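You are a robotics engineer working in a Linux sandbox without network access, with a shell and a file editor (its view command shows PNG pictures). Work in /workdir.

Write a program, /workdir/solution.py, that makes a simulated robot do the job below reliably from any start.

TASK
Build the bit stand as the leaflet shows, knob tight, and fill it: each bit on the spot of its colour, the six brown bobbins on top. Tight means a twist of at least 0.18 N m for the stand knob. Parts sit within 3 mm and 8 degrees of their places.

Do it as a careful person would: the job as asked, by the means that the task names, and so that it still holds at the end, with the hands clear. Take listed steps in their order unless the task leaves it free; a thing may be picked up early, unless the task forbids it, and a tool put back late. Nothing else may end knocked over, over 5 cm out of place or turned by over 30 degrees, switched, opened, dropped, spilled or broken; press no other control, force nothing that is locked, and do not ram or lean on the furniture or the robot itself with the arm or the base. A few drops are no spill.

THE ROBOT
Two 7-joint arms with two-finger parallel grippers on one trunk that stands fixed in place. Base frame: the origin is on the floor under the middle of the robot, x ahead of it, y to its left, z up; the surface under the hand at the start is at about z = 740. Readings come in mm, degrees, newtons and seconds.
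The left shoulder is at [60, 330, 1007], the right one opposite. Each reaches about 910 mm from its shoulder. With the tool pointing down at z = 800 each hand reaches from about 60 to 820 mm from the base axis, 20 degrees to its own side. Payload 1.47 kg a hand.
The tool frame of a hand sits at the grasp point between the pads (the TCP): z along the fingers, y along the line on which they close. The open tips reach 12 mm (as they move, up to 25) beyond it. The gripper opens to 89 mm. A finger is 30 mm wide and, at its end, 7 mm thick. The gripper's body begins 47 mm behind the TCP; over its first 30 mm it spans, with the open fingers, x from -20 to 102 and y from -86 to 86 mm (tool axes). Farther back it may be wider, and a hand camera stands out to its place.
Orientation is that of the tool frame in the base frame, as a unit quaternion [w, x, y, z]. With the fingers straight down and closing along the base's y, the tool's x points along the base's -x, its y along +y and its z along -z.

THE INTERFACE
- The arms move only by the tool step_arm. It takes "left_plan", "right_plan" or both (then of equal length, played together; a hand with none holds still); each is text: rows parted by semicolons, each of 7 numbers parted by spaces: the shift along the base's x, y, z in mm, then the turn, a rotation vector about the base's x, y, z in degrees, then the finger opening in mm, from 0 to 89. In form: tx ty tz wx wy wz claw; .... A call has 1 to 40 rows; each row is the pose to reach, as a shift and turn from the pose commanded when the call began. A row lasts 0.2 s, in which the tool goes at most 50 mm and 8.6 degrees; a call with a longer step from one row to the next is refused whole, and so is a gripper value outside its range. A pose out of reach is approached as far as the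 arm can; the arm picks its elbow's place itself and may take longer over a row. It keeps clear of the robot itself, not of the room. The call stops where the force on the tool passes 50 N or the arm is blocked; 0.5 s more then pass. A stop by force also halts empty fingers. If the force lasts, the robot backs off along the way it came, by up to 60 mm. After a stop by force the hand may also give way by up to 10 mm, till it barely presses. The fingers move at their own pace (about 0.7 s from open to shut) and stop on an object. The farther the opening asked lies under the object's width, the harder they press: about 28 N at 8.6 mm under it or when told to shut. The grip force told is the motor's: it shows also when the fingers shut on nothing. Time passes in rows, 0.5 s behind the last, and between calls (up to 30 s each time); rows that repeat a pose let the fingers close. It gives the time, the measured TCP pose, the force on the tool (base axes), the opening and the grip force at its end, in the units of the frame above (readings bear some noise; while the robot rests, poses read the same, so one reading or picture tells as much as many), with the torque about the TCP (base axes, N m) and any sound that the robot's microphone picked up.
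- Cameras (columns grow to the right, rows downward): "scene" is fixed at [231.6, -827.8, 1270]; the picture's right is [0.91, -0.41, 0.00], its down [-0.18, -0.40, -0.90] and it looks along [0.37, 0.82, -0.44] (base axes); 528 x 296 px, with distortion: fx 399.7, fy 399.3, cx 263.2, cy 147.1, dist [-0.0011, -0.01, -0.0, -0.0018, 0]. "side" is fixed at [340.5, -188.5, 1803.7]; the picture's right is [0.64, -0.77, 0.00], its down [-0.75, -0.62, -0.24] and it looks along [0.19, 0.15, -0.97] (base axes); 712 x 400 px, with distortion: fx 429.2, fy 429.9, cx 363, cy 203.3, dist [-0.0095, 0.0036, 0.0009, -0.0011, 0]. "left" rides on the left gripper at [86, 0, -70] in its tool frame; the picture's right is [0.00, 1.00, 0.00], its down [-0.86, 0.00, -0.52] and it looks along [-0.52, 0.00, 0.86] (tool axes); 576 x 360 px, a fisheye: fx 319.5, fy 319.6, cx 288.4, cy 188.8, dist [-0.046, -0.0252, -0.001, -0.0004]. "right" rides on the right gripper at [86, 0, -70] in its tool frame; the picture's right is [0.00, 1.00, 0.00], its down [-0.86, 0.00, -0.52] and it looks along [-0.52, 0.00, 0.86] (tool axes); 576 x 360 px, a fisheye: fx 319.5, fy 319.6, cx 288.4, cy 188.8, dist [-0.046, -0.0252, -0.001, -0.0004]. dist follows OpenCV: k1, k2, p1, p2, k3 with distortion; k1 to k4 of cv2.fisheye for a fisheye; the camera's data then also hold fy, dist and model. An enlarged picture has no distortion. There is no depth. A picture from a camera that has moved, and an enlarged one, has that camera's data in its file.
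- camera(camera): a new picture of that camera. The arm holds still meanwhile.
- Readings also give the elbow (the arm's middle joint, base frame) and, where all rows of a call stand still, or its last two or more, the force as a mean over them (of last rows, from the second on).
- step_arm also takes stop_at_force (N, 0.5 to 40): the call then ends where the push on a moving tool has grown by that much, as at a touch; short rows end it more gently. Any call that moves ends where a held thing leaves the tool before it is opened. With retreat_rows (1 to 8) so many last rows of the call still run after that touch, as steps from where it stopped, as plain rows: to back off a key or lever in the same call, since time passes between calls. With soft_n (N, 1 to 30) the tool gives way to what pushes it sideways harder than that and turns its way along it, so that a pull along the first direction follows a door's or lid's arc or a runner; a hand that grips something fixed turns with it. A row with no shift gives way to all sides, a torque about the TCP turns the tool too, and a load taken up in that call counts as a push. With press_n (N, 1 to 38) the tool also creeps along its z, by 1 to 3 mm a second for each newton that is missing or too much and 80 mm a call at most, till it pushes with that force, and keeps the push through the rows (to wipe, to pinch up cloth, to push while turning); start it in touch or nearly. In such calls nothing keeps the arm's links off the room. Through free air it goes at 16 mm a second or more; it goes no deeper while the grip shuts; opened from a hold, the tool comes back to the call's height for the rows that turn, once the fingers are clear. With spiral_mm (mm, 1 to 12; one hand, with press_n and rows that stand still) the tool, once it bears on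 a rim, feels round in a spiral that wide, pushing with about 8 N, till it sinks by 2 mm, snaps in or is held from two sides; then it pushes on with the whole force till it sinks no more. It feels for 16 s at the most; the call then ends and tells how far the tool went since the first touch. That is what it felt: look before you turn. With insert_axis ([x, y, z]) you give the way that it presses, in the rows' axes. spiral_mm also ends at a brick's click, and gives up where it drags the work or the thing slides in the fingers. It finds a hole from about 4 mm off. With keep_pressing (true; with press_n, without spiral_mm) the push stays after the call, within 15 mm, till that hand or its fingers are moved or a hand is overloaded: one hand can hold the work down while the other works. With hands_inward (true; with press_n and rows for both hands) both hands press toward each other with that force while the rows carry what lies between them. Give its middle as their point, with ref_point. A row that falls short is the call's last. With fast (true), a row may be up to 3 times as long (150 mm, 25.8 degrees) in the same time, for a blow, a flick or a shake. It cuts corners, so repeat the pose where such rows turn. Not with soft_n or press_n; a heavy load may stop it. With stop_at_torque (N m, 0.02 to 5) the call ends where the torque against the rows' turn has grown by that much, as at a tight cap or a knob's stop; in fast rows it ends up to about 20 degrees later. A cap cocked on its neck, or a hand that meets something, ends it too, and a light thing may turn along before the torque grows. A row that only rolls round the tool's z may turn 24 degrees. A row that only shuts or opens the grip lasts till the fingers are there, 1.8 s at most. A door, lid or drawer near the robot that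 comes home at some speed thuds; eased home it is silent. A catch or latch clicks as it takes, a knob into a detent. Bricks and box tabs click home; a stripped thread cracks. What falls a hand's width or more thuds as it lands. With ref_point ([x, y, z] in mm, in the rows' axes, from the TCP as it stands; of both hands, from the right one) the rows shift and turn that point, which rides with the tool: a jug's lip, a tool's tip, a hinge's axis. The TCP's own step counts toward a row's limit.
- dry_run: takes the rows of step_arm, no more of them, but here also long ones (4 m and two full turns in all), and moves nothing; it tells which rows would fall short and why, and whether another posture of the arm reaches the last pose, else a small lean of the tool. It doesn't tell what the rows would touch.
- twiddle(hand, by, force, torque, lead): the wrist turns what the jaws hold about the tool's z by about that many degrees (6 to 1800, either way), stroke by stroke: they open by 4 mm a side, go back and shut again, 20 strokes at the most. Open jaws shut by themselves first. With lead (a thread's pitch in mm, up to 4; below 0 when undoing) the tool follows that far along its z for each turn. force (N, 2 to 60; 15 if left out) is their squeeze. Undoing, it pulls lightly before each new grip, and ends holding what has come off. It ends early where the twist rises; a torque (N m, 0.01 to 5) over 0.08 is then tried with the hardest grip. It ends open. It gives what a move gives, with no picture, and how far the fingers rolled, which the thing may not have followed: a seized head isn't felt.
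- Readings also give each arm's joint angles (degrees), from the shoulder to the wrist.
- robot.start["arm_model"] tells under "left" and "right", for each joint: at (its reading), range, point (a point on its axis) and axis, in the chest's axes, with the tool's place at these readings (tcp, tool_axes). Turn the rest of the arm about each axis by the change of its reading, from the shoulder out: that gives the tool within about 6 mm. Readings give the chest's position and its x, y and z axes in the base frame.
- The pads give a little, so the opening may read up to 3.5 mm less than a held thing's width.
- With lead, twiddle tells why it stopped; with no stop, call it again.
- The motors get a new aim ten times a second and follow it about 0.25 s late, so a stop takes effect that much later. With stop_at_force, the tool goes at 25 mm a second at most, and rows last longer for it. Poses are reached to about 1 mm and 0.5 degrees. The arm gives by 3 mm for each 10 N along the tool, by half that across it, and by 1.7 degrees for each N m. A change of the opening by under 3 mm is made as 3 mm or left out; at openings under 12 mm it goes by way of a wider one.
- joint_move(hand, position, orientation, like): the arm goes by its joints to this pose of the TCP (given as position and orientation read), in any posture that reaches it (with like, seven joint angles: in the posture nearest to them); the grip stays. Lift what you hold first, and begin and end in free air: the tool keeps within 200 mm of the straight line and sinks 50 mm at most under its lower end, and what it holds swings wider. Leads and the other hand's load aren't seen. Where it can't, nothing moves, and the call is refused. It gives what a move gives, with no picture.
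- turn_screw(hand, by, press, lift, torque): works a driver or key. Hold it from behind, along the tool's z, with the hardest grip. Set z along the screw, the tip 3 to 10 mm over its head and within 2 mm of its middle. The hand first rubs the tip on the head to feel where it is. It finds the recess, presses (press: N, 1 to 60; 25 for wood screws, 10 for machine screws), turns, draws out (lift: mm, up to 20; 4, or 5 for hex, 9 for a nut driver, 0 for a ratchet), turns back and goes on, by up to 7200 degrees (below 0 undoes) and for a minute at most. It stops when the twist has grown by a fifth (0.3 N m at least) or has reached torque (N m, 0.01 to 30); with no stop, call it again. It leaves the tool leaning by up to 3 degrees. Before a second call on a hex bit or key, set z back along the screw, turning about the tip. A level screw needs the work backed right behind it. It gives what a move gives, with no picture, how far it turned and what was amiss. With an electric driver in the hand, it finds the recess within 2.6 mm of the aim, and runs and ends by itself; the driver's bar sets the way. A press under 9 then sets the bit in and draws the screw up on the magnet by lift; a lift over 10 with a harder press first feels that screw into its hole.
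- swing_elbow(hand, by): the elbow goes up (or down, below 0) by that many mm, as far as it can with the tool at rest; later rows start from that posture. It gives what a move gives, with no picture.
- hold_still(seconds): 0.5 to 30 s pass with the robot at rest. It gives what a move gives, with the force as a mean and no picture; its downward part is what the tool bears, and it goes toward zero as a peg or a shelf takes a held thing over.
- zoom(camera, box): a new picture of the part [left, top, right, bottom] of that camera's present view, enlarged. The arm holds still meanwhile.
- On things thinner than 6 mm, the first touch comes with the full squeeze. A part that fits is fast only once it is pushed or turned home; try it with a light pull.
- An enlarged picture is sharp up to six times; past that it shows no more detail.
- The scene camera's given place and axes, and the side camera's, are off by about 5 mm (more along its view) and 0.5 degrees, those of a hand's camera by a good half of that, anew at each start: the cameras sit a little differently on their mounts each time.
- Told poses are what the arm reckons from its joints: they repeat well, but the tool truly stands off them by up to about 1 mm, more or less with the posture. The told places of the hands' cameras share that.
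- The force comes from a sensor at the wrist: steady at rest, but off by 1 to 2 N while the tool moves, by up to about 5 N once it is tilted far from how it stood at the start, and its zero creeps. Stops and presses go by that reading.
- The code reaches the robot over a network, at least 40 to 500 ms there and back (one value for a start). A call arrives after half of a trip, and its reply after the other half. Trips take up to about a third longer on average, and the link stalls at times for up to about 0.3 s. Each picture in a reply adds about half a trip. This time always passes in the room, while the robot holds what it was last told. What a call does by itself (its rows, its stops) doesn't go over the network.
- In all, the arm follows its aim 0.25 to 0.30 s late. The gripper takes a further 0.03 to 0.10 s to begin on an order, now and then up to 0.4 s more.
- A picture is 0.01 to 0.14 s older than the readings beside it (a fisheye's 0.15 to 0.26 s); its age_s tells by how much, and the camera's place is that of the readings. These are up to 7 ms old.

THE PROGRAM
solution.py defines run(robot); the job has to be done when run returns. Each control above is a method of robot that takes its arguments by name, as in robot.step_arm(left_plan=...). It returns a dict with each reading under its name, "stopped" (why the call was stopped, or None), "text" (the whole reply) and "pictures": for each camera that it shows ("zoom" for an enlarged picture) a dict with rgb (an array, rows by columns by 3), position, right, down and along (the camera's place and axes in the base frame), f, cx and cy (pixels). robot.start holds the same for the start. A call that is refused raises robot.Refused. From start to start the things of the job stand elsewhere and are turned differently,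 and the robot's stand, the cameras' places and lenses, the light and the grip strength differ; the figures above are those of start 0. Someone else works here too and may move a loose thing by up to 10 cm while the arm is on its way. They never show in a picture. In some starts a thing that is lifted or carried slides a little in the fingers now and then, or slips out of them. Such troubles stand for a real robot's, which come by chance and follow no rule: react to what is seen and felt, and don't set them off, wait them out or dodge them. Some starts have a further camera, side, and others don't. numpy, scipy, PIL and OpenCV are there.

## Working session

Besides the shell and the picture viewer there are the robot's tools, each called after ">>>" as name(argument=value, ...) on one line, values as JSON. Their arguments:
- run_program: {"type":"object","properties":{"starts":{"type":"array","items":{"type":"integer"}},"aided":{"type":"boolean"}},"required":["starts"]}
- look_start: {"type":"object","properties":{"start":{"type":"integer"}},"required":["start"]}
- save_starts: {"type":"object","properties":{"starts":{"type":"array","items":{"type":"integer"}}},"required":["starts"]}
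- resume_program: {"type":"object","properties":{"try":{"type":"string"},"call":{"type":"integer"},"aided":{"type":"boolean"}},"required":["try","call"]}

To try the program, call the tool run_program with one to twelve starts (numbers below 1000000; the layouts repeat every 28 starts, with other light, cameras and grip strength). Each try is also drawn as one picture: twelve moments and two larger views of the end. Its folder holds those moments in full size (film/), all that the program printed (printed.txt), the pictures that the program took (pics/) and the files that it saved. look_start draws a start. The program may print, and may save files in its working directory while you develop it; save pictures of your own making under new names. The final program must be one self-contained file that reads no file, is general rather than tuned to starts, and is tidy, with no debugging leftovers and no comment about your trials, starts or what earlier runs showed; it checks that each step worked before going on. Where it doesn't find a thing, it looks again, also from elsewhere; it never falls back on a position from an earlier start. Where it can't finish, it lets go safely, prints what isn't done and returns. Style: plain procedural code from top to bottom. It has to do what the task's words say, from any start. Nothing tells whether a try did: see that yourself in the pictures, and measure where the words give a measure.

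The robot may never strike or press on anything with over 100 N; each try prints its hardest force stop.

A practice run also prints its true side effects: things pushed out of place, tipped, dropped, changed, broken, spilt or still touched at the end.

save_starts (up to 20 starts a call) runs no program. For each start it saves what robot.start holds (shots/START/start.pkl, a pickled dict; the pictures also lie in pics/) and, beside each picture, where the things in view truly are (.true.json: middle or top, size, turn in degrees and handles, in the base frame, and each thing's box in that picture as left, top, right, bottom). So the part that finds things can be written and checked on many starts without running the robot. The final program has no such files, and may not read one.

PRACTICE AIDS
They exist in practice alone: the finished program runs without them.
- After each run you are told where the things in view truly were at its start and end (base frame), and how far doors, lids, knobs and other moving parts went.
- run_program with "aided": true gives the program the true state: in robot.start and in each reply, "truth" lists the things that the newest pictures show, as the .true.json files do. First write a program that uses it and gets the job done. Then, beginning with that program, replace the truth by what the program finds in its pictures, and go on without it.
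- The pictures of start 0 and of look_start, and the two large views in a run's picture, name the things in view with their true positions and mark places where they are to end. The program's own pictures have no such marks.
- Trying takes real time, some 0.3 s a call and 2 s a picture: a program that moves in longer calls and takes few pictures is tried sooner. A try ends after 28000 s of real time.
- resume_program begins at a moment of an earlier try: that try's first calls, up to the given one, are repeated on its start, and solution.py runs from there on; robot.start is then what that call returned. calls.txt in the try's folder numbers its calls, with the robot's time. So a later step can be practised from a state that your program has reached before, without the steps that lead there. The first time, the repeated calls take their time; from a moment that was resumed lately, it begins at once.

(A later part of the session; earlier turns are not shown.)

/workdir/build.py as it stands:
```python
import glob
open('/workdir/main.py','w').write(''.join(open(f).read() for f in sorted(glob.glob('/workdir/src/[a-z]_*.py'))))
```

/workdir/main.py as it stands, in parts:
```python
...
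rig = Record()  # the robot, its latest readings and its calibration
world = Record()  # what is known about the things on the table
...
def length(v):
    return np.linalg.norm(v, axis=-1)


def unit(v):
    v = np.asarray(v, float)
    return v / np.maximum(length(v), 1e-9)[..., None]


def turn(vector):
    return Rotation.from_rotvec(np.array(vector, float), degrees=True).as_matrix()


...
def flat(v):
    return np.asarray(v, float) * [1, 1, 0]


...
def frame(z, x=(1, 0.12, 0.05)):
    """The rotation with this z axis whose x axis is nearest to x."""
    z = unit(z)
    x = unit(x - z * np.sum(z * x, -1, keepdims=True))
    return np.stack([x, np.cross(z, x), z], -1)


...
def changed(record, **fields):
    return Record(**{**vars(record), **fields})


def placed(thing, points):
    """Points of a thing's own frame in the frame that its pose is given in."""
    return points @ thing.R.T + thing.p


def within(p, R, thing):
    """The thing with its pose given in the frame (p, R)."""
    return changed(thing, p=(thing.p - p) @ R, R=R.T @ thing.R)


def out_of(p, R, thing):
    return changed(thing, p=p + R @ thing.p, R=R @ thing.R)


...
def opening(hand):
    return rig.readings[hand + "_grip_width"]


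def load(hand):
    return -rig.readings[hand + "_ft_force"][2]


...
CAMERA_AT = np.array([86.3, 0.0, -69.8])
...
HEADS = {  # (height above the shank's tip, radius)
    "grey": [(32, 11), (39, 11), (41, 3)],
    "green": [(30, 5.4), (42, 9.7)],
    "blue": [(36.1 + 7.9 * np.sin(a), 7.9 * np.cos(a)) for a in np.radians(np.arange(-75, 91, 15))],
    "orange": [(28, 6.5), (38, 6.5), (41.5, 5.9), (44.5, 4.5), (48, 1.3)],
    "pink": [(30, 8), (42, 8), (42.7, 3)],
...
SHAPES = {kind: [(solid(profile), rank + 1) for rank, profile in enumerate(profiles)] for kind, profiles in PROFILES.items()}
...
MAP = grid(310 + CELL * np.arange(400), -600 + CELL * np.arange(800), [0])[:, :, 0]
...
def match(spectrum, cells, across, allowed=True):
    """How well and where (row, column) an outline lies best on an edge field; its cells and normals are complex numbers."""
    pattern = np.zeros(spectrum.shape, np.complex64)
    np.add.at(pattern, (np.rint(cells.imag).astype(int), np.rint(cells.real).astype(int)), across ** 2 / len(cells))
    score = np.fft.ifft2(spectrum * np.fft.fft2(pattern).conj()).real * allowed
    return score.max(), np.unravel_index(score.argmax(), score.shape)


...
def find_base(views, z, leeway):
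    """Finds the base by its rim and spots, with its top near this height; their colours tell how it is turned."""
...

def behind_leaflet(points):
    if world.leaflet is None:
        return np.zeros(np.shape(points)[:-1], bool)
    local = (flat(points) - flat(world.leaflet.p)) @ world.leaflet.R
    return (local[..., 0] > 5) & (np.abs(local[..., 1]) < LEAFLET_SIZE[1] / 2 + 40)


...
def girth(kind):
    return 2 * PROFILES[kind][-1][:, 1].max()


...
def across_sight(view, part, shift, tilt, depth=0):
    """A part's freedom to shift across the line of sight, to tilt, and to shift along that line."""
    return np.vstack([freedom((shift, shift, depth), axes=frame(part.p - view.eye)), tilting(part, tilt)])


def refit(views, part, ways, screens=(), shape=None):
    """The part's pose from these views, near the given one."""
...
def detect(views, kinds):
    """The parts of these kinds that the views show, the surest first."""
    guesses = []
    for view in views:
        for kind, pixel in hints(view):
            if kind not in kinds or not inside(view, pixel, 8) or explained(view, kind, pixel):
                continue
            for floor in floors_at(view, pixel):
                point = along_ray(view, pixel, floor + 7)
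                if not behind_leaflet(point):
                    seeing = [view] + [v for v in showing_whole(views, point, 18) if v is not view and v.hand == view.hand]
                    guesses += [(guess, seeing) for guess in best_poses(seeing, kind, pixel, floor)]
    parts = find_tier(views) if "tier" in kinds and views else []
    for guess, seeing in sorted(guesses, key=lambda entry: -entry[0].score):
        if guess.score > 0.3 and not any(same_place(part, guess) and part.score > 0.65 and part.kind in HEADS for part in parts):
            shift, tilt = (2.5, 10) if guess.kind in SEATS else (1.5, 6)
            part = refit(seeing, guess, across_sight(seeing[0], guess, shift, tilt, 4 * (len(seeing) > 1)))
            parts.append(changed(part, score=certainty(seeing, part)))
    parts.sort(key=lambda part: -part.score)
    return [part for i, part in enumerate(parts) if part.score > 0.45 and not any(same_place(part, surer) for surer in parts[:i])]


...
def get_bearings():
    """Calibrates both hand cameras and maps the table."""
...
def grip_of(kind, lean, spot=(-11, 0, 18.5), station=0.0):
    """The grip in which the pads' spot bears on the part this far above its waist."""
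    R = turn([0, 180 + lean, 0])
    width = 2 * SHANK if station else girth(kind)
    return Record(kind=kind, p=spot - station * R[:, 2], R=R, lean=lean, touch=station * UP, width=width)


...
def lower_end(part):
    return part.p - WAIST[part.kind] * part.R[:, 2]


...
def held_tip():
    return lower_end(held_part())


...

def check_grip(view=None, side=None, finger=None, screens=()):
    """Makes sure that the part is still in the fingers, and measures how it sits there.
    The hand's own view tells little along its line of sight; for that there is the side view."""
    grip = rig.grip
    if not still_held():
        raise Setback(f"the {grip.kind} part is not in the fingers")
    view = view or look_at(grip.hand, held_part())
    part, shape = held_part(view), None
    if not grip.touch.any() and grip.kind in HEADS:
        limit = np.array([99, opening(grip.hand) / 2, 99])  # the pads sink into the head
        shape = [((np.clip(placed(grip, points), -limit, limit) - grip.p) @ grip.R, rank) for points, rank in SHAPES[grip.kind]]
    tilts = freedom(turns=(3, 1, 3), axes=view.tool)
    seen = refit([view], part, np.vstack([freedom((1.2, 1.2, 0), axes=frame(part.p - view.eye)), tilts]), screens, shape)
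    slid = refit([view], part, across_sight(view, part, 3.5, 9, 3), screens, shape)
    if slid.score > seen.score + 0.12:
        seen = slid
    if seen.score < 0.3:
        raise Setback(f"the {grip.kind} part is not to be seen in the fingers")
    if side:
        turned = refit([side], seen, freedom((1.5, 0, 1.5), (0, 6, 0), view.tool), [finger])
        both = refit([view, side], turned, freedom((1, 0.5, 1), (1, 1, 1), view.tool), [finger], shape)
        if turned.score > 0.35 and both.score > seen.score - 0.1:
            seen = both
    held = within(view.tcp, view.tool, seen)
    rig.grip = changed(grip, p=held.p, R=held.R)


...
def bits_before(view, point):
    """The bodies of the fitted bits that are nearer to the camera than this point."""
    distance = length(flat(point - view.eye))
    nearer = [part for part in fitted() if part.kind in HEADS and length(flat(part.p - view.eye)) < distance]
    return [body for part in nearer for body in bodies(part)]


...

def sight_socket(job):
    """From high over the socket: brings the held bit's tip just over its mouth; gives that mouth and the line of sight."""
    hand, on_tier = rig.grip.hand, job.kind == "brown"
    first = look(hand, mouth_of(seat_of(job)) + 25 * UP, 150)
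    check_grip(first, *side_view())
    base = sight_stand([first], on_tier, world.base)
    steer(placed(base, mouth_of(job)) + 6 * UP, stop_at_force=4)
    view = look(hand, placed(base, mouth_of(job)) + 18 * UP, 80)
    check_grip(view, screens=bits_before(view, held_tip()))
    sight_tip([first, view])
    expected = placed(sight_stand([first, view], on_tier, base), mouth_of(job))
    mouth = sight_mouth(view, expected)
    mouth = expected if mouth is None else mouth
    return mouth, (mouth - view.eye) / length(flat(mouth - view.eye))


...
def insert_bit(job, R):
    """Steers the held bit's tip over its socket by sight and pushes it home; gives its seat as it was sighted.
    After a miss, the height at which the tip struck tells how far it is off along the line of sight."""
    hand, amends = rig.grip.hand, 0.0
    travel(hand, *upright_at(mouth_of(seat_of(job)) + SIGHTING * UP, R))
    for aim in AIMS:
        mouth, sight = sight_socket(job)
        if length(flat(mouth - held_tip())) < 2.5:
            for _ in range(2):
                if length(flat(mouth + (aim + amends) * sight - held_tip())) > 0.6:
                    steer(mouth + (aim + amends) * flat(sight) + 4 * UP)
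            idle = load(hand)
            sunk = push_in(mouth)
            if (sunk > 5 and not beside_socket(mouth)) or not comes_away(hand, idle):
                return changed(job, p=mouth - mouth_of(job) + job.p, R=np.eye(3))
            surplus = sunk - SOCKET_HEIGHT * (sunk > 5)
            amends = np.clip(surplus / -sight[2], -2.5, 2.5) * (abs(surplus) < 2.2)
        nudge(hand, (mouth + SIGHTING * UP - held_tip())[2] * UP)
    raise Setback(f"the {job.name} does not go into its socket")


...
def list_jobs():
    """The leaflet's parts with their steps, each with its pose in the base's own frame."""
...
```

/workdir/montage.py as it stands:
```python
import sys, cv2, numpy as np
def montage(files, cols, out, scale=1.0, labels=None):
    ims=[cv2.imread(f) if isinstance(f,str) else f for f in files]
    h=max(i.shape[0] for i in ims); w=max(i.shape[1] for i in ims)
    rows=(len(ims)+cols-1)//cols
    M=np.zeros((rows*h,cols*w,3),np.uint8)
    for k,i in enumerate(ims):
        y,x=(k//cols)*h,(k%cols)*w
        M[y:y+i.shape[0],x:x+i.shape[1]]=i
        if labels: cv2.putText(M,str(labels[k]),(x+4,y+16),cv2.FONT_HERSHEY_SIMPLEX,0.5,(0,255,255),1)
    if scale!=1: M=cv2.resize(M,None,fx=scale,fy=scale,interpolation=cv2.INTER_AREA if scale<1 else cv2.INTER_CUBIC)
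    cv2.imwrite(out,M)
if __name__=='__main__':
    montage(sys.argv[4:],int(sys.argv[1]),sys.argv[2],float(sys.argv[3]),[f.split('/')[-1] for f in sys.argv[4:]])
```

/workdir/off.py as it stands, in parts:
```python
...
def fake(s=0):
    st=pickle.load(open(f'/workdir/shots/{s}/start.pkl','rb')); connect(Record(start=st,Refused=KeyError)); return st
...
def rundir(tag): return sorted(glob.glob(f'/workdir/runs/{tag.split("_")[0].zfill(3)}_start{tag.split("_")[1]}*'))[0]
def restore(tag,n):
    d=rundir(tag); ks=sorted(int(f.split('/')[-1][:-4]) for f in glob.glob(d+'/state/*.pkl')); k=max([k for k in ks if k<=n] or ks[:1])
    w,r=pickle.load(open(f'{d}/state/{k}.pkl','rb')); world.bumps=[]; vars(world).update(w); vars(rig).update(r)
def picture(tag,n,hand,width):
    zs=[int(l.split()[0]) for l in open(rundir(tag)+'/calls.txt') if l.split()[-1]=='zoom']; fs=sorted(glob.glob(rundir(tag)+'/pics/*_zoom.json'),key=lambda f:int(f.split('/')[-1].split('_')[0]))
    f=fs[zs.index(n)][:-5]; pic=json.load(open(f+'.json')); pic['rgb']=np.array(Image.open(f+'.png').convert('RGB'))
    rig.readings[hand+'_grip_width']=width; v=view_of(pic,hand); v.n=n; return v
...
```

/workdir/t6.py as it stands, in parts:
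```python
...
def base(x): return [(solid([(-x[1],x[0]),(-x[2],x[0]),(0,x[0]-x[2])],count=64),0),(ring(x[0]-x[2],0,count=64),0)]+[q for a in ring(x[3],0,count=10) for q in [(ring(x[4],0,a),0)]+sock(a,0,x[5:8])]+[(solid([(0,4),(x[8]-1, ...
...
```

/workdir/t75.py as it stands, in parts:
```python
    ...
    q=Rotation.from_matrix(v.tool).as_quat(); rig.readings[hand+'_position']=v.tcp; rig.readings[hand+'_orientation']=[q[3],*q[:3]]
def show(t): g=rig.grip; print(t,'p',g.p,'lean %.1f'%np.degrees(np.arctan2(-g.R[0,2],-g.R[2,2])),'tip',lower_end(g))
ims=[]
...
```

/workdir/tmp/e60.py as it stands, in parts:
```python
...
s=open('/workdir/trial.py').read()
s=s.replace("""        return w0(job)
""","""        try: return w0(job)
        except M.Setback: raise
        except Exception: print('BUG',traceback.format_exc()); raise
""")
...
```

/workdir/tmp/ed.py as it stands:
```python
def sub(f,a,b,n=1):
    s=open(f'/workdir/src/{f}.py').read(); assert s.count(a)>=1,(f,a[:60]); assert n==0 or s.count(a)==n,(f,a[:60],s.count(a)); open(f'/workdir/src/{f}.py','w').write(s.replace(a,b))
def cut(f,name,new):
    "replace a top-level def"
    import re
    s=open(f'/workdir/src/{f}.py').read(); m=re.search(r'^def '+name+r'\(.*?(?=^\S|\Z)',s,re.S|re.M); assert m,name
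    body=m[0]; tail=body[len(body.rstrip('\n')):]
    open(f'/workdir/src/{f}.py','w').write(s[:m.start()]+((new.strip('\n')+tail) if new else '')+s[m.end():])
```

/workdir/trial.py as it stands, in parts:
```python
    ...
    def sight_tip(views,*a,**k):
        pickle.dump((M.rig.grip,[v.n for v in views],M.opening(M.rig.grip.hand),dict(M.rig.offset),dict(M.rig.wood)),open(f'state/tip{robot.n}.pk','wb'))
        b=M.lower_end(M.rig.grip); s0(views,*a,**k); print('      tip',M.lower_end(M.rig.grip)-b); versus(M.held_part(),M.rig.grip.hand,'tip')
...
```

View /workdir/tmp/m.png

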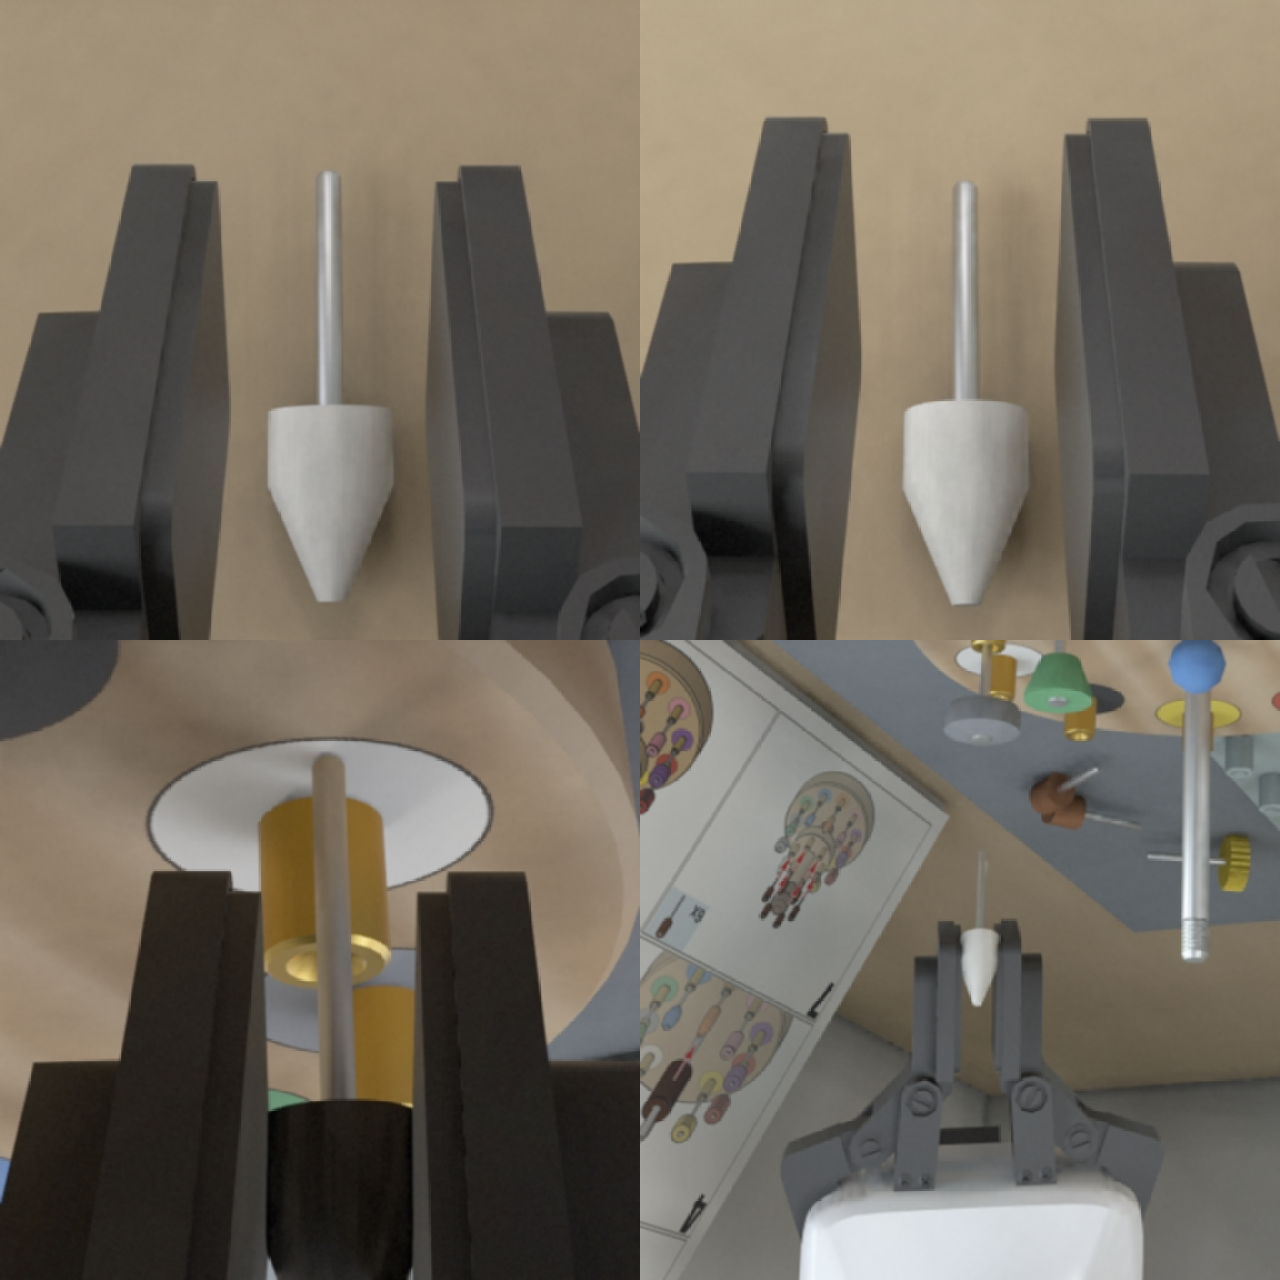

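```bash
cd /workdir && cat > t79.py <<'E'
import re,glob,sys,numpy as np
A=lambda s:np.array(s.split(),float)
tot=0
for d in sorted(glob.glob(f'runs/{sys.argv[1]}_start*'),key=lambda d:int(d.split('start')[1])):
    fits=[];n=0;prev=None
    for l in open(d+'/log.txt'):
        m=re.match(r'\s+fit check_grip n\[(.*?)\] d\[(.*?)\] t\[(.*?)\] s(\S+)',l)
        if m: fits.append((m[1],A(m[2]),A(m[3]),float(m[4])))
        m=re.match(r'\s+TRUE (\w+) (\w+) tip err\(tool\) \[(.*?)\] waist err \[(.*?)\] axis true \[(.*?)\] est \[(.*?)\]',l)
        if m:
            e,w,a,b=map(A,m.groups()[2:])
            if m[1]=='grip' and len(fits)>1:
                tot+=1
                if fits[1][3]>fits[0][3]+.12 or np.linalg.norm(e-w)>2.8:
                    print(d.split('start')[1],m[2],fits[0][0],'scores',[f[3] for f in fits],'tip err',e.round(1),'waist',w.round(1),'true',a,'est',b,'prev true',prev[0],'prev est',prev[1])
            fits=[];prev=(a,b)
print(tot)
E
python t79.py 030 | sed -E 's/ +/ /g'
```

```text
5 blue 243 scores [0.8, 0.84] tip err [-0. -3.6 -1.1] waist [-0.4 2.5 -0.9] true [ 0.96 0.16 -0.25] est [ 0.97 -0.01 -0.26] prev true [ 0.96 0.16 -0.25] prev est [ 0.97 -0. -0.26]
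5 blue 270 scores [0.78, 0.8] tip err [0.9 3.4 0.5] waist [ 1.9 -2.5 0.6] true [-0.41 -0.16 -0.9 ] est [-0.44 0.01 -0.9 ] prev true [-0.41 -0.16 -0.9 ] prev est [-0.42 0.01 -0.91]
5 blue 303 scores [0.75, 0.75] tip err [ 1.7 -4.4 -2.6] waist [ 2.4 2.6 -2. ] true [-0.95 0.18 0.24] est [-0.97 -0.02 0.22] prev true [-0.95 0.18 0.24] prev est [-0.97 -0. 0.26]
5 blue 332 scores [0.78, 0.79] tip err [ 0.4 -4.2 -0.4] waist [ 1.4 1.3 -0.3] true [-0.39 0.16 -0.91] est [-0.41 0.01 -0.91] prev true [-0.39 0.16 -0.91] prev est [-0.42 -0. -0.91]
8 white 121 scores [0.62, 0.62] tip err [0. 3.2 0. ] waist [ 0.3 -0.2 0.2] true [ 0.86 0. -0.5 ] est [ 0.86 0.11 -0.51] prev true [ 0.86 0. -0.5 ] prev est [ 0.87 0. -0.5 ]
8 white 181 scores [0.6, 0.65] tip err [-1.3 2.9 -0.7] waist [-0.7 -0.6 -0.1] true [ 0.87 0. -0.5 ] est [ 0.85 0.11 -0.51] prev true [ 0.87 0.01 -0.5 ] prev est [ 0.87 0. -0.5 ]
8 blue 307 scores [0.66, 0.8] tip err [ 0.5 0.7 -0.8] waist [ 1.8 -1.2 -1.3] true [-0.4 -0.05 -0.91] est [-0.44 -0. -0.9 ] prev true [-0.4 -0.05 -0.91] prev est [-0.35 0. -0.94]
21 white 85 scores [0.47, 0.62] tip err [ 5.1 -0.4 -3.8] waist [ 2.7 -0.5 -2.3] true [-0.57 -0.01 -0.82] est [-0.5 -0.01 -0.87] prev true [-0.57 -0.01 -0.82] prev est [-0.58 0. -0.82]
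21 blue 280 scores [0.7, 0.71, 0.72, 0.73] tip err [-2.9 2.8 2.4] waist [ 3.7 -2.1 -1.2] true [-0.32 0.04 -0.95] est [-0.5 0.18 -0.85] prev true [-0.52 -0.04 -0.85] prev est [-0.5 -0.01 -0.86]
21 blue 320 scores [0.63, 0.79] tip err [-1. -0.2 0.9] waist [ 2. -0.6 -0.4] true [-0.33 0.01 -0.94] est [-0.42 0.02 -0.91] prev true [-0.42 -0.09 -0.9 ] prev est [-0.5 0. -0.87]
21 blue 349 scores [0.69, 0.77] tip err [-1.3 3.8 1. ] waist [-1.2 -2.4 1.5] true [-0.34 -0.16 -0.93] est [-0.34 0.01 -0.94] prev true [-0.34 -0.16 -0.93] prev est [-0.34 -0. -0.94]
24 blue 295 scores [0.75, 0.8] tip err [ 0.1 3.2 -0.7] waist [ 0.7 -2.9 -0.4] true [-0.34 -0.17 -0.92] est [-0.36 -0. -0.93] prev true [-0.34 -0.17 -0.93] prev est [-0.34 0. -0.94]
26 blue 97 scores [0.53, 0.8] tip err [ -1.8 -14. 1.6] waist [-0.3 0.7 -1.1] true [ 0.87 0.03 -0.49] est [ 0.83 -0.37 -0.42] prev true [ 0.87 0.03 -0.49] prev est [ 0.87 -0. -0.5 ]
26 blue 346 scores [0.55, 0.71] tip err [-1. 0.1 -0.9] waist [-0.1 0.2 -1.3] true [-0.4 0.01 -0.92] est [-0.42 0.01 -0.91] prev true [-0.4 0.01 -0.92] prev est [-0.5 0. -0.86]
26 blue 376 scores [0.71, 0.77] tip err [-1.3 2.4 -0.6] waist [-0.6 -3.7 -0.3] true [-0.32 -0.17 -0.93] est [-0.34 0. -0.94] prev true [-0.32 -0.17 -0.93] prev est [-0.34 0. -0.94]
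27 blue 325 scores [0.67, 0.81] tip err [ 1.8 0.5 -1.2] waist [ 2.6 -1.3 -1.6] true [-0.45 -0.03 -0.89] est [-0.48 0.01 -0.88] prev true [-0.45 -0.03 -0.89] prev est [-0.42 -0. -0.91]
40 white 239 scores [0.7, 0.84] tip err [ 4.1 -1.6 -2.4] waist [ 2.8 0.2 -1.6] true [-0.46 0.07 -0.88] est [-0.43 0.01 -0.91] prev true [-0.46 0.07 -0.88] prev est [-0.5 -0. -0.87]
40 blue 365 scores [0.63, 0.72] tip err [-2.9 0.4 2.5] waist [0.9 0.3 0.5] true [-0.41 -0.02 -0.91] est [-0.51 -0.02 -0.86] prev true [-0.41 -0.02 -0.91] prev est [-0.5 -0. -0.86]
40 blue 394 scores [0.74, 0.82] tip err [-0.6 4.4 1. ] waist [-0.2 -1.8 1.2] true [-0.32 -0.15 -0.93] est [-0.34 0.02 -0.94] prev true [-0.32 -0.15 -0.93] prev est [-0.34 -0. -0.94]
43 white 207 scores [0.61, 0.67] tip err [-0.3 1.1 0. ] waist [-0.4 -2.8 -0.3] true [ 0.86 -0.03 -0.51] est [ 0.86 0.08 -0.5 ] prev true [ 0.86 -0.03 -0.51] prev est [ 0.87 0. -0.5 ]
43 blue 276 scores [0.59, 0.75] tip err [ 0.5 -1.6 -0.6] waist [ 0.7 0.3 -0.9] true [ 0.95 -0.14 -0.27] est [ 0.95 -0.19 -0.26] prev true [ 0.97 0.03 -0.25] prev est [ 0.97 0. -0.26]
43 blue 366 scores [0.7, 0.79] tip err [-1.8 10.5 -2. ] waist [ 0.1 -5.9 1.6] true [-0.29 -0.46 -0.84] est [-0.34 -0.01 -0.94] prev true [-0.29 -0.46 -0.84] prev est [-0.34 -0.01 -0.94]
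45 blue 283 scores [0.54, 0.76] tip err [ 0.2 1.8 -2. ] waist [ 1.7 -1. -2.4] true [-0.29 -0.09 -0.95] est [-0.33 -0.01 -0.94] prev true [-0.73 -0.09 -0.68] prev est [-0.58 0. -0.82]
45 blue 289 scores [0.77, 0.78, 0.64, 0.69] tip err [ 4.7 -2.6 -0.8] waist [-2.4 3.1 1.6] true [-0.51 -0.06 -0.86] est [-0.32 -0.22 -0.92] prev true [-0.29 -0.09 -0.95] prev est [-0.33 -0.01 -0.94]
45 blue 358 scores [0.7, 0.79] tip err [-0.3 2.4 0.6] waist [-0.5 -3.4 1.2] true [-0.34 -0.16 -0.93] est [-0.34 -0. -0.94] prev true [-0.34 -0.16 -0.93] prev est [-0.34 -0. -0.94]
54 blue 316 scores [0.66, 0.67] tip err [-3.5 0. 1. ] waist [ 1.2 0.1 -1.4] true [-0.38 -0.01 -0.93] est [-0.51 -0.01 -0.86] prev true [-0.38 -0.01 -0.93] prev est [-0.5 0. -0.87]
54 blue 343 scores [0.62, 0.64] tip err [ -7.1 -12.9 -1.8] waist [1.8 8.5 2.2] true [-0.19 0.59 -0.79] est [-0.43 -0.01 -0.9 ] prev true [-0.19 0.59 -0.79] prev est [-0.43 -0. -0.9 ]
54 blue 349 scores [0.71, 0.75, 0.83, 0.78] tip err [ 2. 3.8 -2.3] waist [-0.8 -2.2 -0.6] true [-0.39 -0.18 -0.9 ] est [-0.31 -0.01 -0.95] prev true [-0.19 0.59 -0.79] prev est [-0.43 -0.01 -0.9 ]
55 white 111 scores [0.56, 0.69] tip err [ 8.5 0.1 -5.4] waist [ 4.5 -0.2 -3.4] true [-0.5 -0.07 -0.86] est [-0.38 -0.06 -0.92] prev true [-0.5 -0.07 -0.86] prev est [-0.5 -0. -0.87]
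55 white 116 scores [0.69, 0.71] tip err [ 7.5 1.4 -5. ] waist [ 4. -0.5 -3.1] true [-0.5 -0.1 -0.86] est [-0.39 -0.04 -0.92] prev true [-0.5 -0.07 -0.86] prev est [-0.38 -0.06 -0.92]
55 white 120 scores [0.75, 0.74] tip err [ 7.3 1. -5.3] waist [ 4.3 -1.1 -3.6] true [-0.49 -0.1 -0.86] est [-0.4 -0.03 -0.92] prev true [-0.5 -0.1 -0.86] prev est [-0.39 -0.04 -0.92]
55 white 123 scores [0.7, 0.72] tip err [ 1.8 1.4 -2.3] waist [ 3.7 -0.5 -3.4] true [-0.5 -0.1 -0.86] est [-0.55 -0.04 -0.83] prev true [-0.49 -0.1 -0.86] prev est [-0.56 -0.04 -0.83]
55 white 164 scores [0.64, 0.77] tip err [ 2.4 -0.5 -3.7] waist [ 2.2 -0.3 -4. ] true [ 0.82 0.02 -0.56] est [ 0.83 0.01 -0.56] prev true [ 0.87 -0.01 -0.49] prev est [ 0.87 0. -0.5 ]
229
```

```bash
cd /workdir && cat > t80.py <<'E'
from off import *
import pickle,sys
A=lambda s:np.array(s.split(),float)
fake(0); cases=[]
for d in sorted(glob.glob('runs/030_start*'),key=lambda d:int(d.split('start')[1])):
    tag='30_'+d.split('start')[1]; n=None; w=None; prior=None
    for l in open(d+'/log.txt'):
        m=re.match(r'\s+#(\d+) step_arm (\w).* w([\d.]+) g',l)
        if m and float(m[3])<30: w=float(m[3])
        m=re.match(r'\s+fit check_grip n\[(\d+)\]',l)
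        if m and n is None: n=int(m[1])
        m=re.match(r'\s+grip <kind=(\w+) p=\[(.*?)\] R=\[(.*?)\] lean=(\S+) touch=\[(.*?)\] hand=(\w+)>',l)
        if m: g=m
        m=re.match(r'\s+TRUE (\w+) (\w+) tip err\(tool\) \[(.*?)\] waist err \[(.*?)\] axis true \[(.*?)\] est \[(.*?)\]',l)
        if m and m[1]=='hold': hold=m; first=True
        if m and m[1]=='grip':
            e,wa,a,b=map(A,m.groups()[2:]); p=A(g[2])+wa
            if not A(g[5]).any(): cases.append(dict(tag=tag,n=n,w=w,kind=m[2],hand=g[6],p=p,a=a,lean=float(g[4]),est_p=A(g[2]),est_a=b,first=first,hold_err=A(hold[4]),hold_a=A(hold[6])))
            n=None; first=False
pickle.dump(cases,open('tmp/grips.pkl','wb')); print(len(cases))
E
python t80.py; cat > t81.py <<'E'
from off import *
import pickle,sys
fake(0); cases=[c for c in pickle.load(open('tmp/grips.pkl','rb')) if c['kind']=='white' and 10<c['lean']<40]
res={}
for c in cases:
    restore(c['tag'],c['n']); v=picture(c['tag'],c['n'],c['hand'],c['w'])
    g=Record(kind='white',p=c['p'],R=frame(c['a'],np.cross([0,1,0],c['a']))); part=out_of(v.tcp,v.tool,g)
    lim=np.array([99,c['w']/2,99])
    shapes={'clip':[((np.clip(placed(g,pts),-lim,lim)-g.p)@g.R,r) for pts,r in SHAPES['white']],
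      'scale':[SHAPES['white'][0],(SHAPES['white'][1][0]*[1,c['w']/14,1],2)],'plain':SHAPES['white']}
    for k,s in shapes.items():
        f=refit([v],part,across_sight(v,part,3.5,9,3),(),s); h=within(v.tcp,v.tool,f)
        res.setdefault(k,[]).append([(h.p-g.p)@unit(g.p-CAMERA_AT),np.degrees(np.arctan2(-h.R[0,2],-h.R[2,2])-np.arctan2(-g.R[0,2],-g.R[2,2])),f.score])
for k,r in res.items(): print(k,len(r),'median',np.median(r,0),'sd',np.std(r,0))
E
python t81.py
```

```text
228
clip 114 median [1.95 1.2  0.71] sd [1.63 3.28 0.05]
scale 114 median [0.4  0.24 0.73] sd [1.56 2.21 0.06]
plain 114 median [5.15 3.3  0.68] sd [2.26 2.8  0.06]
```

```bash
cd /workdir && cat > t82.py <<'E'
from off import *
import pickle,sys
A=lambda s:np.array(s.split(),float)
fake(0); cases=[]
for d in sorted(glob.glob('runs/026_start*')):
    tag='26_'+d.split('start')[1]; n=None; w=None; pk=False
    for l in open(d+'/log.txt'):
        m=re.match(r'\s+#(\d+) step_arm (\w).* w([\d.]+) g',l)
        if m and float(m[3])<40: w=float(m[3])
        if l.startswith('==='): pk=True
        m=re.match(r'\s+fit check_grip n\[(\d+)\] d\[(.*?)\] t\[(.*?)\]',l)
        if m and n is None: n=int(m[1]); first=m
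        g=re.match(r'\s+grip <kind=(\w+) p=\[(.*?)\] R=\[(.*?)\] lean=(\S+) touch=\[(.*?)\] hand=(\w+)>',l)
        if g:
            if pk and n and not A(g[5]).any() and g[1] in HEADS and 10<float(g[4])<40: cases.append(dict(tag=tag,n=n,w=w,kind=g[1],hand=g[6],p=A(g[2]),a=A(g[3]),lean=float(g[4])))
            n=None; pk=False
pickle.dump(cases,open('tmp/grips26.pkl','wb'))
res={}
for c in cases:
    K=c['kind']; restore(c['tag'],c['n']); v=picture(c['tag'],c['n'],c['hand'],c['w'])
    g=Record(kind=K,p=c['p'],R=frame(c['a'],np.cross([0,1,0],c['a']))); part=out_of(v.tcp,v.tool,g)
    lim=np.array([99,c['w']/2,99])
    shapes={'clip':[((np.clip(placed(g,pts),-lim,lim)-g.p)@g.R,r) for pts,r in SHAPES[K]],
      'scale':[SHAPES[K][0],(SHAPES[K][1][0]*[1,c['w']/girth(K),1],2)]}
    for k,s in shapes.items():
        f=refit([v],part,across_sight(v,part,3.5,9,3),(),s); h=within(v.tcp,v.tool,f)
        res.setdefault((K,k),[]).append([girth(K)-c['w'],(h.p-g.p)@unit(g.p-CAMERA_AT),np.degrees(np.arctan2(-h.R[0,2],-h.R[2,2]))-c['lean'],f.score])
for k,r in sorted(res.items()): print(k,len(r),'median squeeze,depth,lean,score',np.median(r,0),'sd',np.std(r,0))
E
python t82.py
```

```text
(no output)
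```

```bash
cd /workdir && grep -m3 -B8 " grip <" runs/026_start14/log.txt | cut -c1-200 | head -30; ls runs/026_start14 | head
```

```text
calls.txt
dbg
film
film.png
log.txt
pics
printed.txt
solution.py
```

```bash
cd /workdir && wc -l runs/026_start14/log.txt; head -c 1500 runs/026_start14/log.txt; for r in 022 023 024 025 027; do echo $r $(ls -d runs/${r}_* | wc -l) $(cat runs/${r}_*/log.txt | grep -c " grip <"); done; grep -m2 -B4 " grip <" runs/024_start15/log.txt | cut -c1-200
```

```text
73 runs/026_start14/log.txt
   #1 joint_move r  t5 p[ 450.1 -495.3 1015.2] w88.9 g0.1 F[ 0.2 -0.1 -0.3] M0.02 J[-27  -5  -9 116  25  79  64]  
   #2 joint_move l  t9 p[483.2 239.4 980.3] w88.9 g0.1 F[ 0.   0.3 -0.1] M-0.02 J[ 12 -26   1 152   0  22   0]  
   #5 step_arm l3  t13 p[483.3 239.1 980.4] w24.5 g0.0 F[-0.1  0.1  0. ] M-0.01 J[ 12 -26   1 152   0  22   0]  
      fit calibrate_on_fingers n[7] d[-0.89 -0.61 -4.47] t[0. 0. 0.] s0.65
      fit calibrate_on_fingers n[7] d[ 0.17 -0.06  0.1 ] t[0.43 1.03 0.16] s0.66
   #8 step_arm l3  t16 p[483.3 239.1 980.4] w60.5 g0.0 F[-0.2 -0.1  0. ] M0.01 J[ 12 -26   1 152   0  22   0]  
      fit calibrate_on_fingers n[10] d[-0.12  0.01  0.27] t[ 0.02 -0.14  0.06] s0.65
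   #11 joint_move l  t20 p[ 449.6  496.  1015.5] w60.5 g0.1 F[-0.1  0.1 -0.1] M-0.01 J[-34  -5  -3 116  25  79  63]  
   #12 joint_move r  t22 p[ 483.  -238.9  980.8] w88.9 g0.1 F[ 0.5  0.  -0.5] M0.02 J[ 12 -26   0 152   0  23   0]  
   #15 step_arm r3  t26 p[ 483.1 -238.8  980.7] w23.8 g0.1 F[ 0.2 -0.2 -0.3] M0.02 J[ 12 -26   0 152   0  23   0]  
      fit calibrate_on_fingers n[17] d[ 1.43 -3.07  2.74] t[0. 0. 0.] s0.66
      fit calibrate_on_fingers n[17] d[0.03 0.01 0.03] t[-0.09  0.03 -0.1 ] s0.65
   #18 step_arm r3  t29 p[ 483.1 -238.8  980.7] w59.8 g0.1 F[ 0.  -0.1 -0.5] M0.02 J[ 12 -26   0 152   0  23   0]  
      fit calibrate_on_fingers n[20] d[0.02 0.12 0.13] t[-0.29  0.22  0.07] s0.67
   #21 step_arm r3  t33 p[ 483.1 -238.8  980.7] w88.6 g0.1 F[ 0.2 -0.4 -0.3] M0.04 J[ 12 -26   0 15022 12 796
023 0 0
024 12 879
025 0 0
027 12 51
   #94 step_arm l3  t186 p[686.9 174.3 779.7] w21.9 g21.7 F[ 0.1  0.3 -0.4] M-0.01 J[ 16  65   1  45  -6  85 -90]  
   #95 step_arm l2  t187 p[686.7 174.4 830.5] w21.9 g21.9 F[ 0.   0.3 -0.6] M-0.03 J[ 16  63   1  41  -6  91 -90]  
      fit check_grip n[97] d[0.09 0.11 0.14] t[ 1.06 -0.23  0.54] s0.49
      fit check_grip n[97] d[ 0.56  3.79 -2.07] t[ 9.41 -2.6  -1.9 ] s0.69
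      grip <kind=grey p=[ 2.23 -0.03 22.06] R=[-1.    0.01  0.09] lean=105 station=0.00 hand=left>
--
   #119 step_arm l3  t244 p[710.5 194.6 777.3] w21.3 g22.6 F[ 0.5  0.8 -0.7] M-0.01 J[ 35  54 -12  81 -55  57 122]  
   #120 step_arm l2  t246 p[710.8 195.5 827.1] w21.3 g21.6 F[ 0.3  0.7 -0.8] M-0.03 J[ 34  48 -10  83 -55  60 119]  
      fit check_grip n[122] d[0.22 0.23 0.03] t[-0.38 -1.7  -0.25] s0.65
      fit check_grip n[122] d[0.14 0.1  1.74] t[ 0.88 -0.53 -0.28] s0.66
      grip <kind=grey p=[-8.89  0.07 16.8 ] R=[-0.58  0.   -0.82] lean=35 station=0.00 hand=left>ls: cannot access 'runs/023_*': No such file or directory
cat: 'runs/023_*/log.txt': No such file or directory
ls: cannot access 'runs/025_*': No such file or directory
cat: 'runs/025_*/log.txt': No such file or directory
```

```bash
cd /workdir && sed -i "s#runs/026_start#runs/024_start#; s#tag='26_'#tag='24_'#; s#touch=\\\\\[(.\*?)\\\\\]#station=(\\\\S+)#" t82.py && grep -n "station\|024" t82.py | cut -c1-140; python t82.py
```

```text
5:for d in sorted(glob.glob('runs/024_start*')):
13:        g=re.match(r'\s+grip <kind=(\w+) p=\[(.*?)\] R=\[(.*?)\] lean=(\S+) station=(\S+) hand=(\w+)>',l)
('black', 'clip') 12 median squeeze,depth,lean,score [0.4  0.86 0.67 0.79] sd [0.18 0.74 1.12 0.04]
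('black', 'scale') 12 median squeeze,depth,lean,score [0.4  0.45 0.54 0.79] sd [0.18 0.77 1.09 0.04]
('blue', 'clip') 14 median squeeze,depth,lean,score [0.45 1.95 2.13 0.76] sd [0.22 1.14 3.8  0.04]
('blue', 'scale') 14 median squeeze,depth,lean,score [0.45 0.4  0.74 0.77] sd [0.22 1.46 3.93 0.04]
('brown', 'clip') 62 median squeeze,depth,lean,score [0.6  0.57 0.39 0.79] sd [0.26 1.04 0.67 0.03]
('brown', 'scale') 62 median squeeze,depth,lean,score [0.6  0.21 0.25 0.79] sd [0.26 1.22 0.77 0.03]
('green', 'clip') 13 median squeeze,depth,lean,score [1.1  0.95 0.42 0.72] sd [0.32 1.02 1.19 0.04]
('green', 'scale') 13 median squeeze,depth,lean,score [1.1  0.27 0.73 0.69] sd [0.32 0.86 0.87 0.04]
('grey', 'clip') 13 median squeeze,depth,lean,score [ 0.7  -0.72  0.22  0.72] sd [0.32 1.15 0.88 0.05]
('grey', 'scale') 13 median squeeze,depth,lean,score [ 0.7  -0.82  0.05  0.73] sd [0.32 1.2  0.9  0.05]
('orange', 'clip') 12 median squeeze,depth,lean,score [0.65 0.87 0.71 0.75] sd [0.19 0.69 0.43 0.05]
('orange', 'scale') 12 median squeeze,depth,lean,score [ 0.65 -0.44 -0.    0.75] sd [0.19 0.76 0.46 0.04]
('pink', 'clip') 14 median squeeze,depth,lean,score [ 0.4  -1.76 -0.23  0.74] sd [0.18 2.46 3.16 0.05]
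('pink', 'scale') 14 median squeeze,depth,lean,score [ 0.4  -2.16 -0.32  0.74] sd [0.18 1.91 3.08 0.06]
('purple', 'clip') 12 median squeeze,depth,lean,score [0.75 0.51 0.06 0.76] sd [0.27 0.65 0.28 0.03]
('purple', 'scale') 12 median squeeze,depth,lean,score [0.75 0.03 0.1  0.75] sd [0.27 0.68 0.31 0.04]
('red', 'clip') 12 median squeeze,depth,lean,score [ 1.8   1.79 -0.12  0.75] sd [0.14 0.77 1.4  0.06]
('red', 'scale') 12 median squeeze,depth,lean,score [ 1.8   1.34 -0.45  0.76] sd [0.14 0.82 1.45 0.05]
('white', 'clip') 14 median squeeze,depth,lean,score [ 2.8   3.34 -0.04  0.63] sd [0.09 1.93 4.67 0.04]
('white', 'scale') 14 median squeeze,depth,lean,score [ 2.8  -0.07  0.22  0.64] sd [0.09 1.08 1.57 0.05]
('yellow', 'clip') 19 median squeeze,depth,lean,score [1.8  1.78 0.39 0.74] sd [0.28 0.52 0.79 0.05]
('yellow', 'scale') 19 median squeeze,depth,lean,score [1.8  1.27 0.22 0.74] sd [0.28 1.54 0.87 0.06]
```

```bash
cd /workdir/tmp && cat > e90.py <<'E'
from ed import *
sub('h_act','''def check_grip(view=None, side=None, finger=None, screens=()):
    """Makes sure that the part is still in the fingers, and measures how it sits there.
    The hand's own view tells little along its line of sight; for that there is the side view."""''','''def check_grip(view=None, side=None, finger=None, screens=(), margin=0.12):
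    """Makes sure that the part is still in the fingers, and measures how it sits there. It counts as having slid if it then
    fits better by the margin. The hand's own view tells little along its line of sight; for that there is the side view."""''')
sub('h_act','''        limit = np.array([99, opening(grip.hand) / 2, 99])  # the pads sink into the head
        shape = [((np.clip(placed(grip, points), -limit, limit) - grip.p) @ grip.R, rank) for points, rank in SHAPES[grip.kind]]
''','''        shank, (head, rank) = SHAPES[grip.kind]
        squash = [1, min(opening(grip.hand) / grip.width, 1), 1]
        shape = [shank, ((head @ grip.R.T * squash) @ grip.R, rank)]
''')
sub('h_act','if slid.score > seen.score + 0.12:','if slid.score > seen.score + margin:')
sub('h_act','''def sight_socket(job):
    """From high over the socket: brings the held bit's tip just over its mouth; gives that mouth and the line of sight."""''','''def sight_socket(job, astray):
    """From high over the socket: brings the held bit's tip just over its mouth; gives that mouth and the line of sight.
    If the last push went astray, the grip is measured afresh."""''')
sub('h_act',"check_grip(view, screens=bits_before(view, held_tip()))","check_grip(view, screens=bits_before(view, held_tip()), margin=0 if astray else 0.12)")
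sub('h_act',"hand, amends = rig.grip.hand, 0.0","hand, amends, sunk = rig.grip.hand, 0.0, 0.0")
sub('h_act',"mouth, sight = sight_socket(job)","(mouth, sight), sunk = sight_socket(job, astray=sunk > 5), 0.0")
sub('e_scene',"                if not behind_leaflet(point):","                if on_map(point) and not behind_leaflet(point):")
sub('e_scene','''def behind_leaflet(points):''','''def on_map(points):
    return ((points >= MAP[0, 0]) & (points <= MAP[-1, -1]))[..., :2].all(-1)


def behind_leaflet(points):''')
E
python e90.py && cd .. && python build.py && cat > t83.py <<'E'
from off import *
fake(0); restore('30_26',400); tag='28_26'; hand='left'
def P(n): return picture(tag,n,hand,11.3)
def show(t): g=rig.grip; print(t,'p',g.p,'lean %.1f'%np.degrees(np.arctan2(-g.R[0,2],-g.R[2,2])),'tip',lower_end(g))
rig.grip=changed(grip_of('white',35,np.array([-11,0,19.])),hand=hand)
for n in (394,399,403): check_grip(P(n)); show(n)
sight_tip([P(399),P(403)]); show('tip')
for n in (417,431,445,460,473):
    rig.grip=changed(grip_of('white',29,np.array([-11.4,0,22.8])),hand=hand); rig.grip.R=turn([3,0,-2])@rig.grip.R
    check_grip(P(n),margin=0); show(n); sight_tip([P(n-4),P(n)]); show('  tip')
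E
python t83.py
```

```text
394 p [-9.76 -0.02 20.29] lean 35.6 tip [ 9.1  -2.27 46.66]
399 p [-9.84  0.18 20.22] lean 35.8 tip [ 9.17 -1.5  46.53]
403 p [-9.76  0.06 20.29] lean 36.4 tip [ 9.51 -1.5  46.42]
tip p [-9.76  0.06 20.29] lean 36.4 tip [ 9.51 -1.5  46.42]
417 p [-12.51   0.14  22.63] lean 32.6 tip [ 4.98 -1.17 49.99]
  tip p [-12.51   0.14  22.63] lean 38.8 tip [ 7.82 -1.19 47.95]
431 p [-12.08   0.11  22.31] lean 33.6 tip [ 5.9  -1.   49.36]
  tip p [-12.08   0.11  22.31] lean 39.8 tip [ 8.7  -1.01 47.27]
445 p [-12.04   0.08  22.16] lean 31.2 tip [ 4.78 -0.85 49.95]
  tip p [-12.04   0.08  22.16] lean 38.8 tip [ 8.32 -0.87 47.47]
460 p [-12.73   0.16  22.84] lean 32.6 tip [ 4.77 -0.74 50.21]
  tip p [-12.73   0.16  22.84] lean 39.6 tip [ 8.   -0.76 47.86]
473 p [-12.05   0.13  22.15] lean 31.3 tip [ 4.83 -0.6  49.91]
  tip p [-12.05   0.13  22.15] lean 38.5 tip [ 8.19 -0.62 47.56]
```

```bash
cd /workdir && cat > t84.py <<'E'
"measured base height in the review pictures of run 028, after replaying the calibration"
from off import *
import main as M, sys, pickle, os
def bearings(tag):
    f=f'tmp/bear_{tag}.pkl'; fake(0)
    if os.path.exists(f):
        w,r=pickle.load(open(f,'rb')); vars(world).update(w); vars(rig).update(r); return
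    d=rundir(tag); zs=[int(l.split()[0]) for l in open(d+'/calls.txt') if l.split()[-1]=='zoom']; it=iter(zs)
    world.jobs, world.parts, world.misses, world.snags, world.bumps = list_jobs(), [], [], [], []
    world.doubt, world.chance, world.stand_known = 0.0, np.random.default_rng(0), True
    keep={k:getattr(M,k) for k in('look','travel','set_claw','rise','take_stock')}
    def set_claw(h,w): rig.claw[h]=w; rig.readings[h+'_grip_width']=w
    M.look=lambda h,*a,**k: picture(tag,next(it),h,rig.claw[h]); M.travel=M.rise=M.take_stock=lambda *a:None; M.set_claw=set_claw
    get_bearings(); vars(M).update(keep)
    pickle.dump((vars(world),{k:v for k,v in vars(rig).items() if k in('offset','wood','claw','grip','busy')}),open(f,'wb'))
def zooms(tag):
    d=rundir(tag); zs=[int(l.split()[0]) for l in open(d+'/calls.txt') if l.split()[-1]=='zoom']
    fs=sorted(glob.glob(d+'/pics/*_zoom.json'),key=lambda f:int(f.split('/')[-1].split('_')[0]))
    return [(n,json.load(open(f))) for n,f in zip(zs,fs)]
if __name__=='__main__':
  for s in sys.argv[1:]:
    tag='28_'+s; bearings(tag); Z=zooms(tag); base=world.base; out=[]
    wide=[i for i in range(20,len(Z)-1) if all(abs(Z[k][1]['position'][2]-1085)<3 and 500<Z[k][1]['f']<640 and length(flat(np.array(Z[k][1]['position'])-base.p))<190 for k in(i,i+1)) and Z[i+1][0]-Z[i][0]==3]
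    for i in wide[:6]:
        best=None
        hand='left' if base.p[1]>-10 else 'right'
        views=[picture(tag,Z[k][0],hand,89) for k in(i,i+1)]; world.base=base
        try: find_base(views,base.p[2],3); out.append(f'{Z[i][0]}:{world.base.p-base.p}')
        except Setback as e: out.append(f'{Z[i][0]}:--')
    print(s,base.p,*out,flush=True)
E
(python t84.py 46 26 27 40 41 42 > tmp/o1 2>&1 & python t84.py 43 44 45 47 48 49 > tmp/o2 2>&1; wait); cat tmp/o1 tmp/o2 | sed -E 's/ +/ /g'
```

```text
46 [621.31 -40.13 771.04] 784:[ 0.6 -0.77 -8.93] 808:[ 0.63 -0.89 -9.2 ] 858:[ 0.6 -0.78 -8.78] 907:[ 0.6 -0.87 -8.88] 914:[ -0.07 2.47 -10.27] 956:[ 0.8 -0.86 -8.91]
26 [619.76 9.75 771.62] 321:[ 2.34 -3.35 10.28] 905:[ 0.7 -2.19 -1.01] 1281:[ 0.68 -2.36 -0.76]
27 [619.28 10.73 768.73] 929:[0.99 0.67 1.54] 1040:[2.5 1.87 2.16] 1552:[2.58 1.97 2.41]
40 [620.47 -40.06 771.3 ] 1121:[ 2.22 -1.21 -0.75]
41 [669.57 9.79 770.96] 712:[-9.85 -0.88 -0.18] 782:[-8.38 -2.29 -0.36] 1155:[-8.16 -2.3 -0.68]
42 [619.8 -40.9 769.18] 767:[ 1.95 -1.09 -0.11] 1116:[ 2.4 -1.13 -0.18]
43 [598.76 -41.24 771.52] 562:[ 0.09 0.28 -1.06] 587:[-1.01 -1.13 -0.85] 775:[ 1.15 -2.48 -0.66] 1131:[ 1.43 -2.36 -0.79]
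44 [619.77 -40.18 770.25] 843:[ 1.03 -2.16 -0.35] 1135:[ 1.15 -1.99 -0.56]
45 [620.05 -39.88 771.65] 295:[-0.19 0.34 -0.87] 838:[ 2.16 -1.2 -0.38] 1176:[ 2.06 -1.12 -0.32]
47 [620.17 60.08 770.47] 717:[-7.89 1.5 -0.24] 787:[-6.37 0.48 -0.02] 1194:[-6.3 0.4 -0.48]
48 [619.63 -40.69 769.91] 750:[ 1.12 -2.24 1.03] 1068:[ 1.2 -2.09 0.79]
49 [669.76 -39.64 771.18] 776:[ 1.74 -1.43 -0.34] 1143:[ 2.02 -1.28 -0.89]
```

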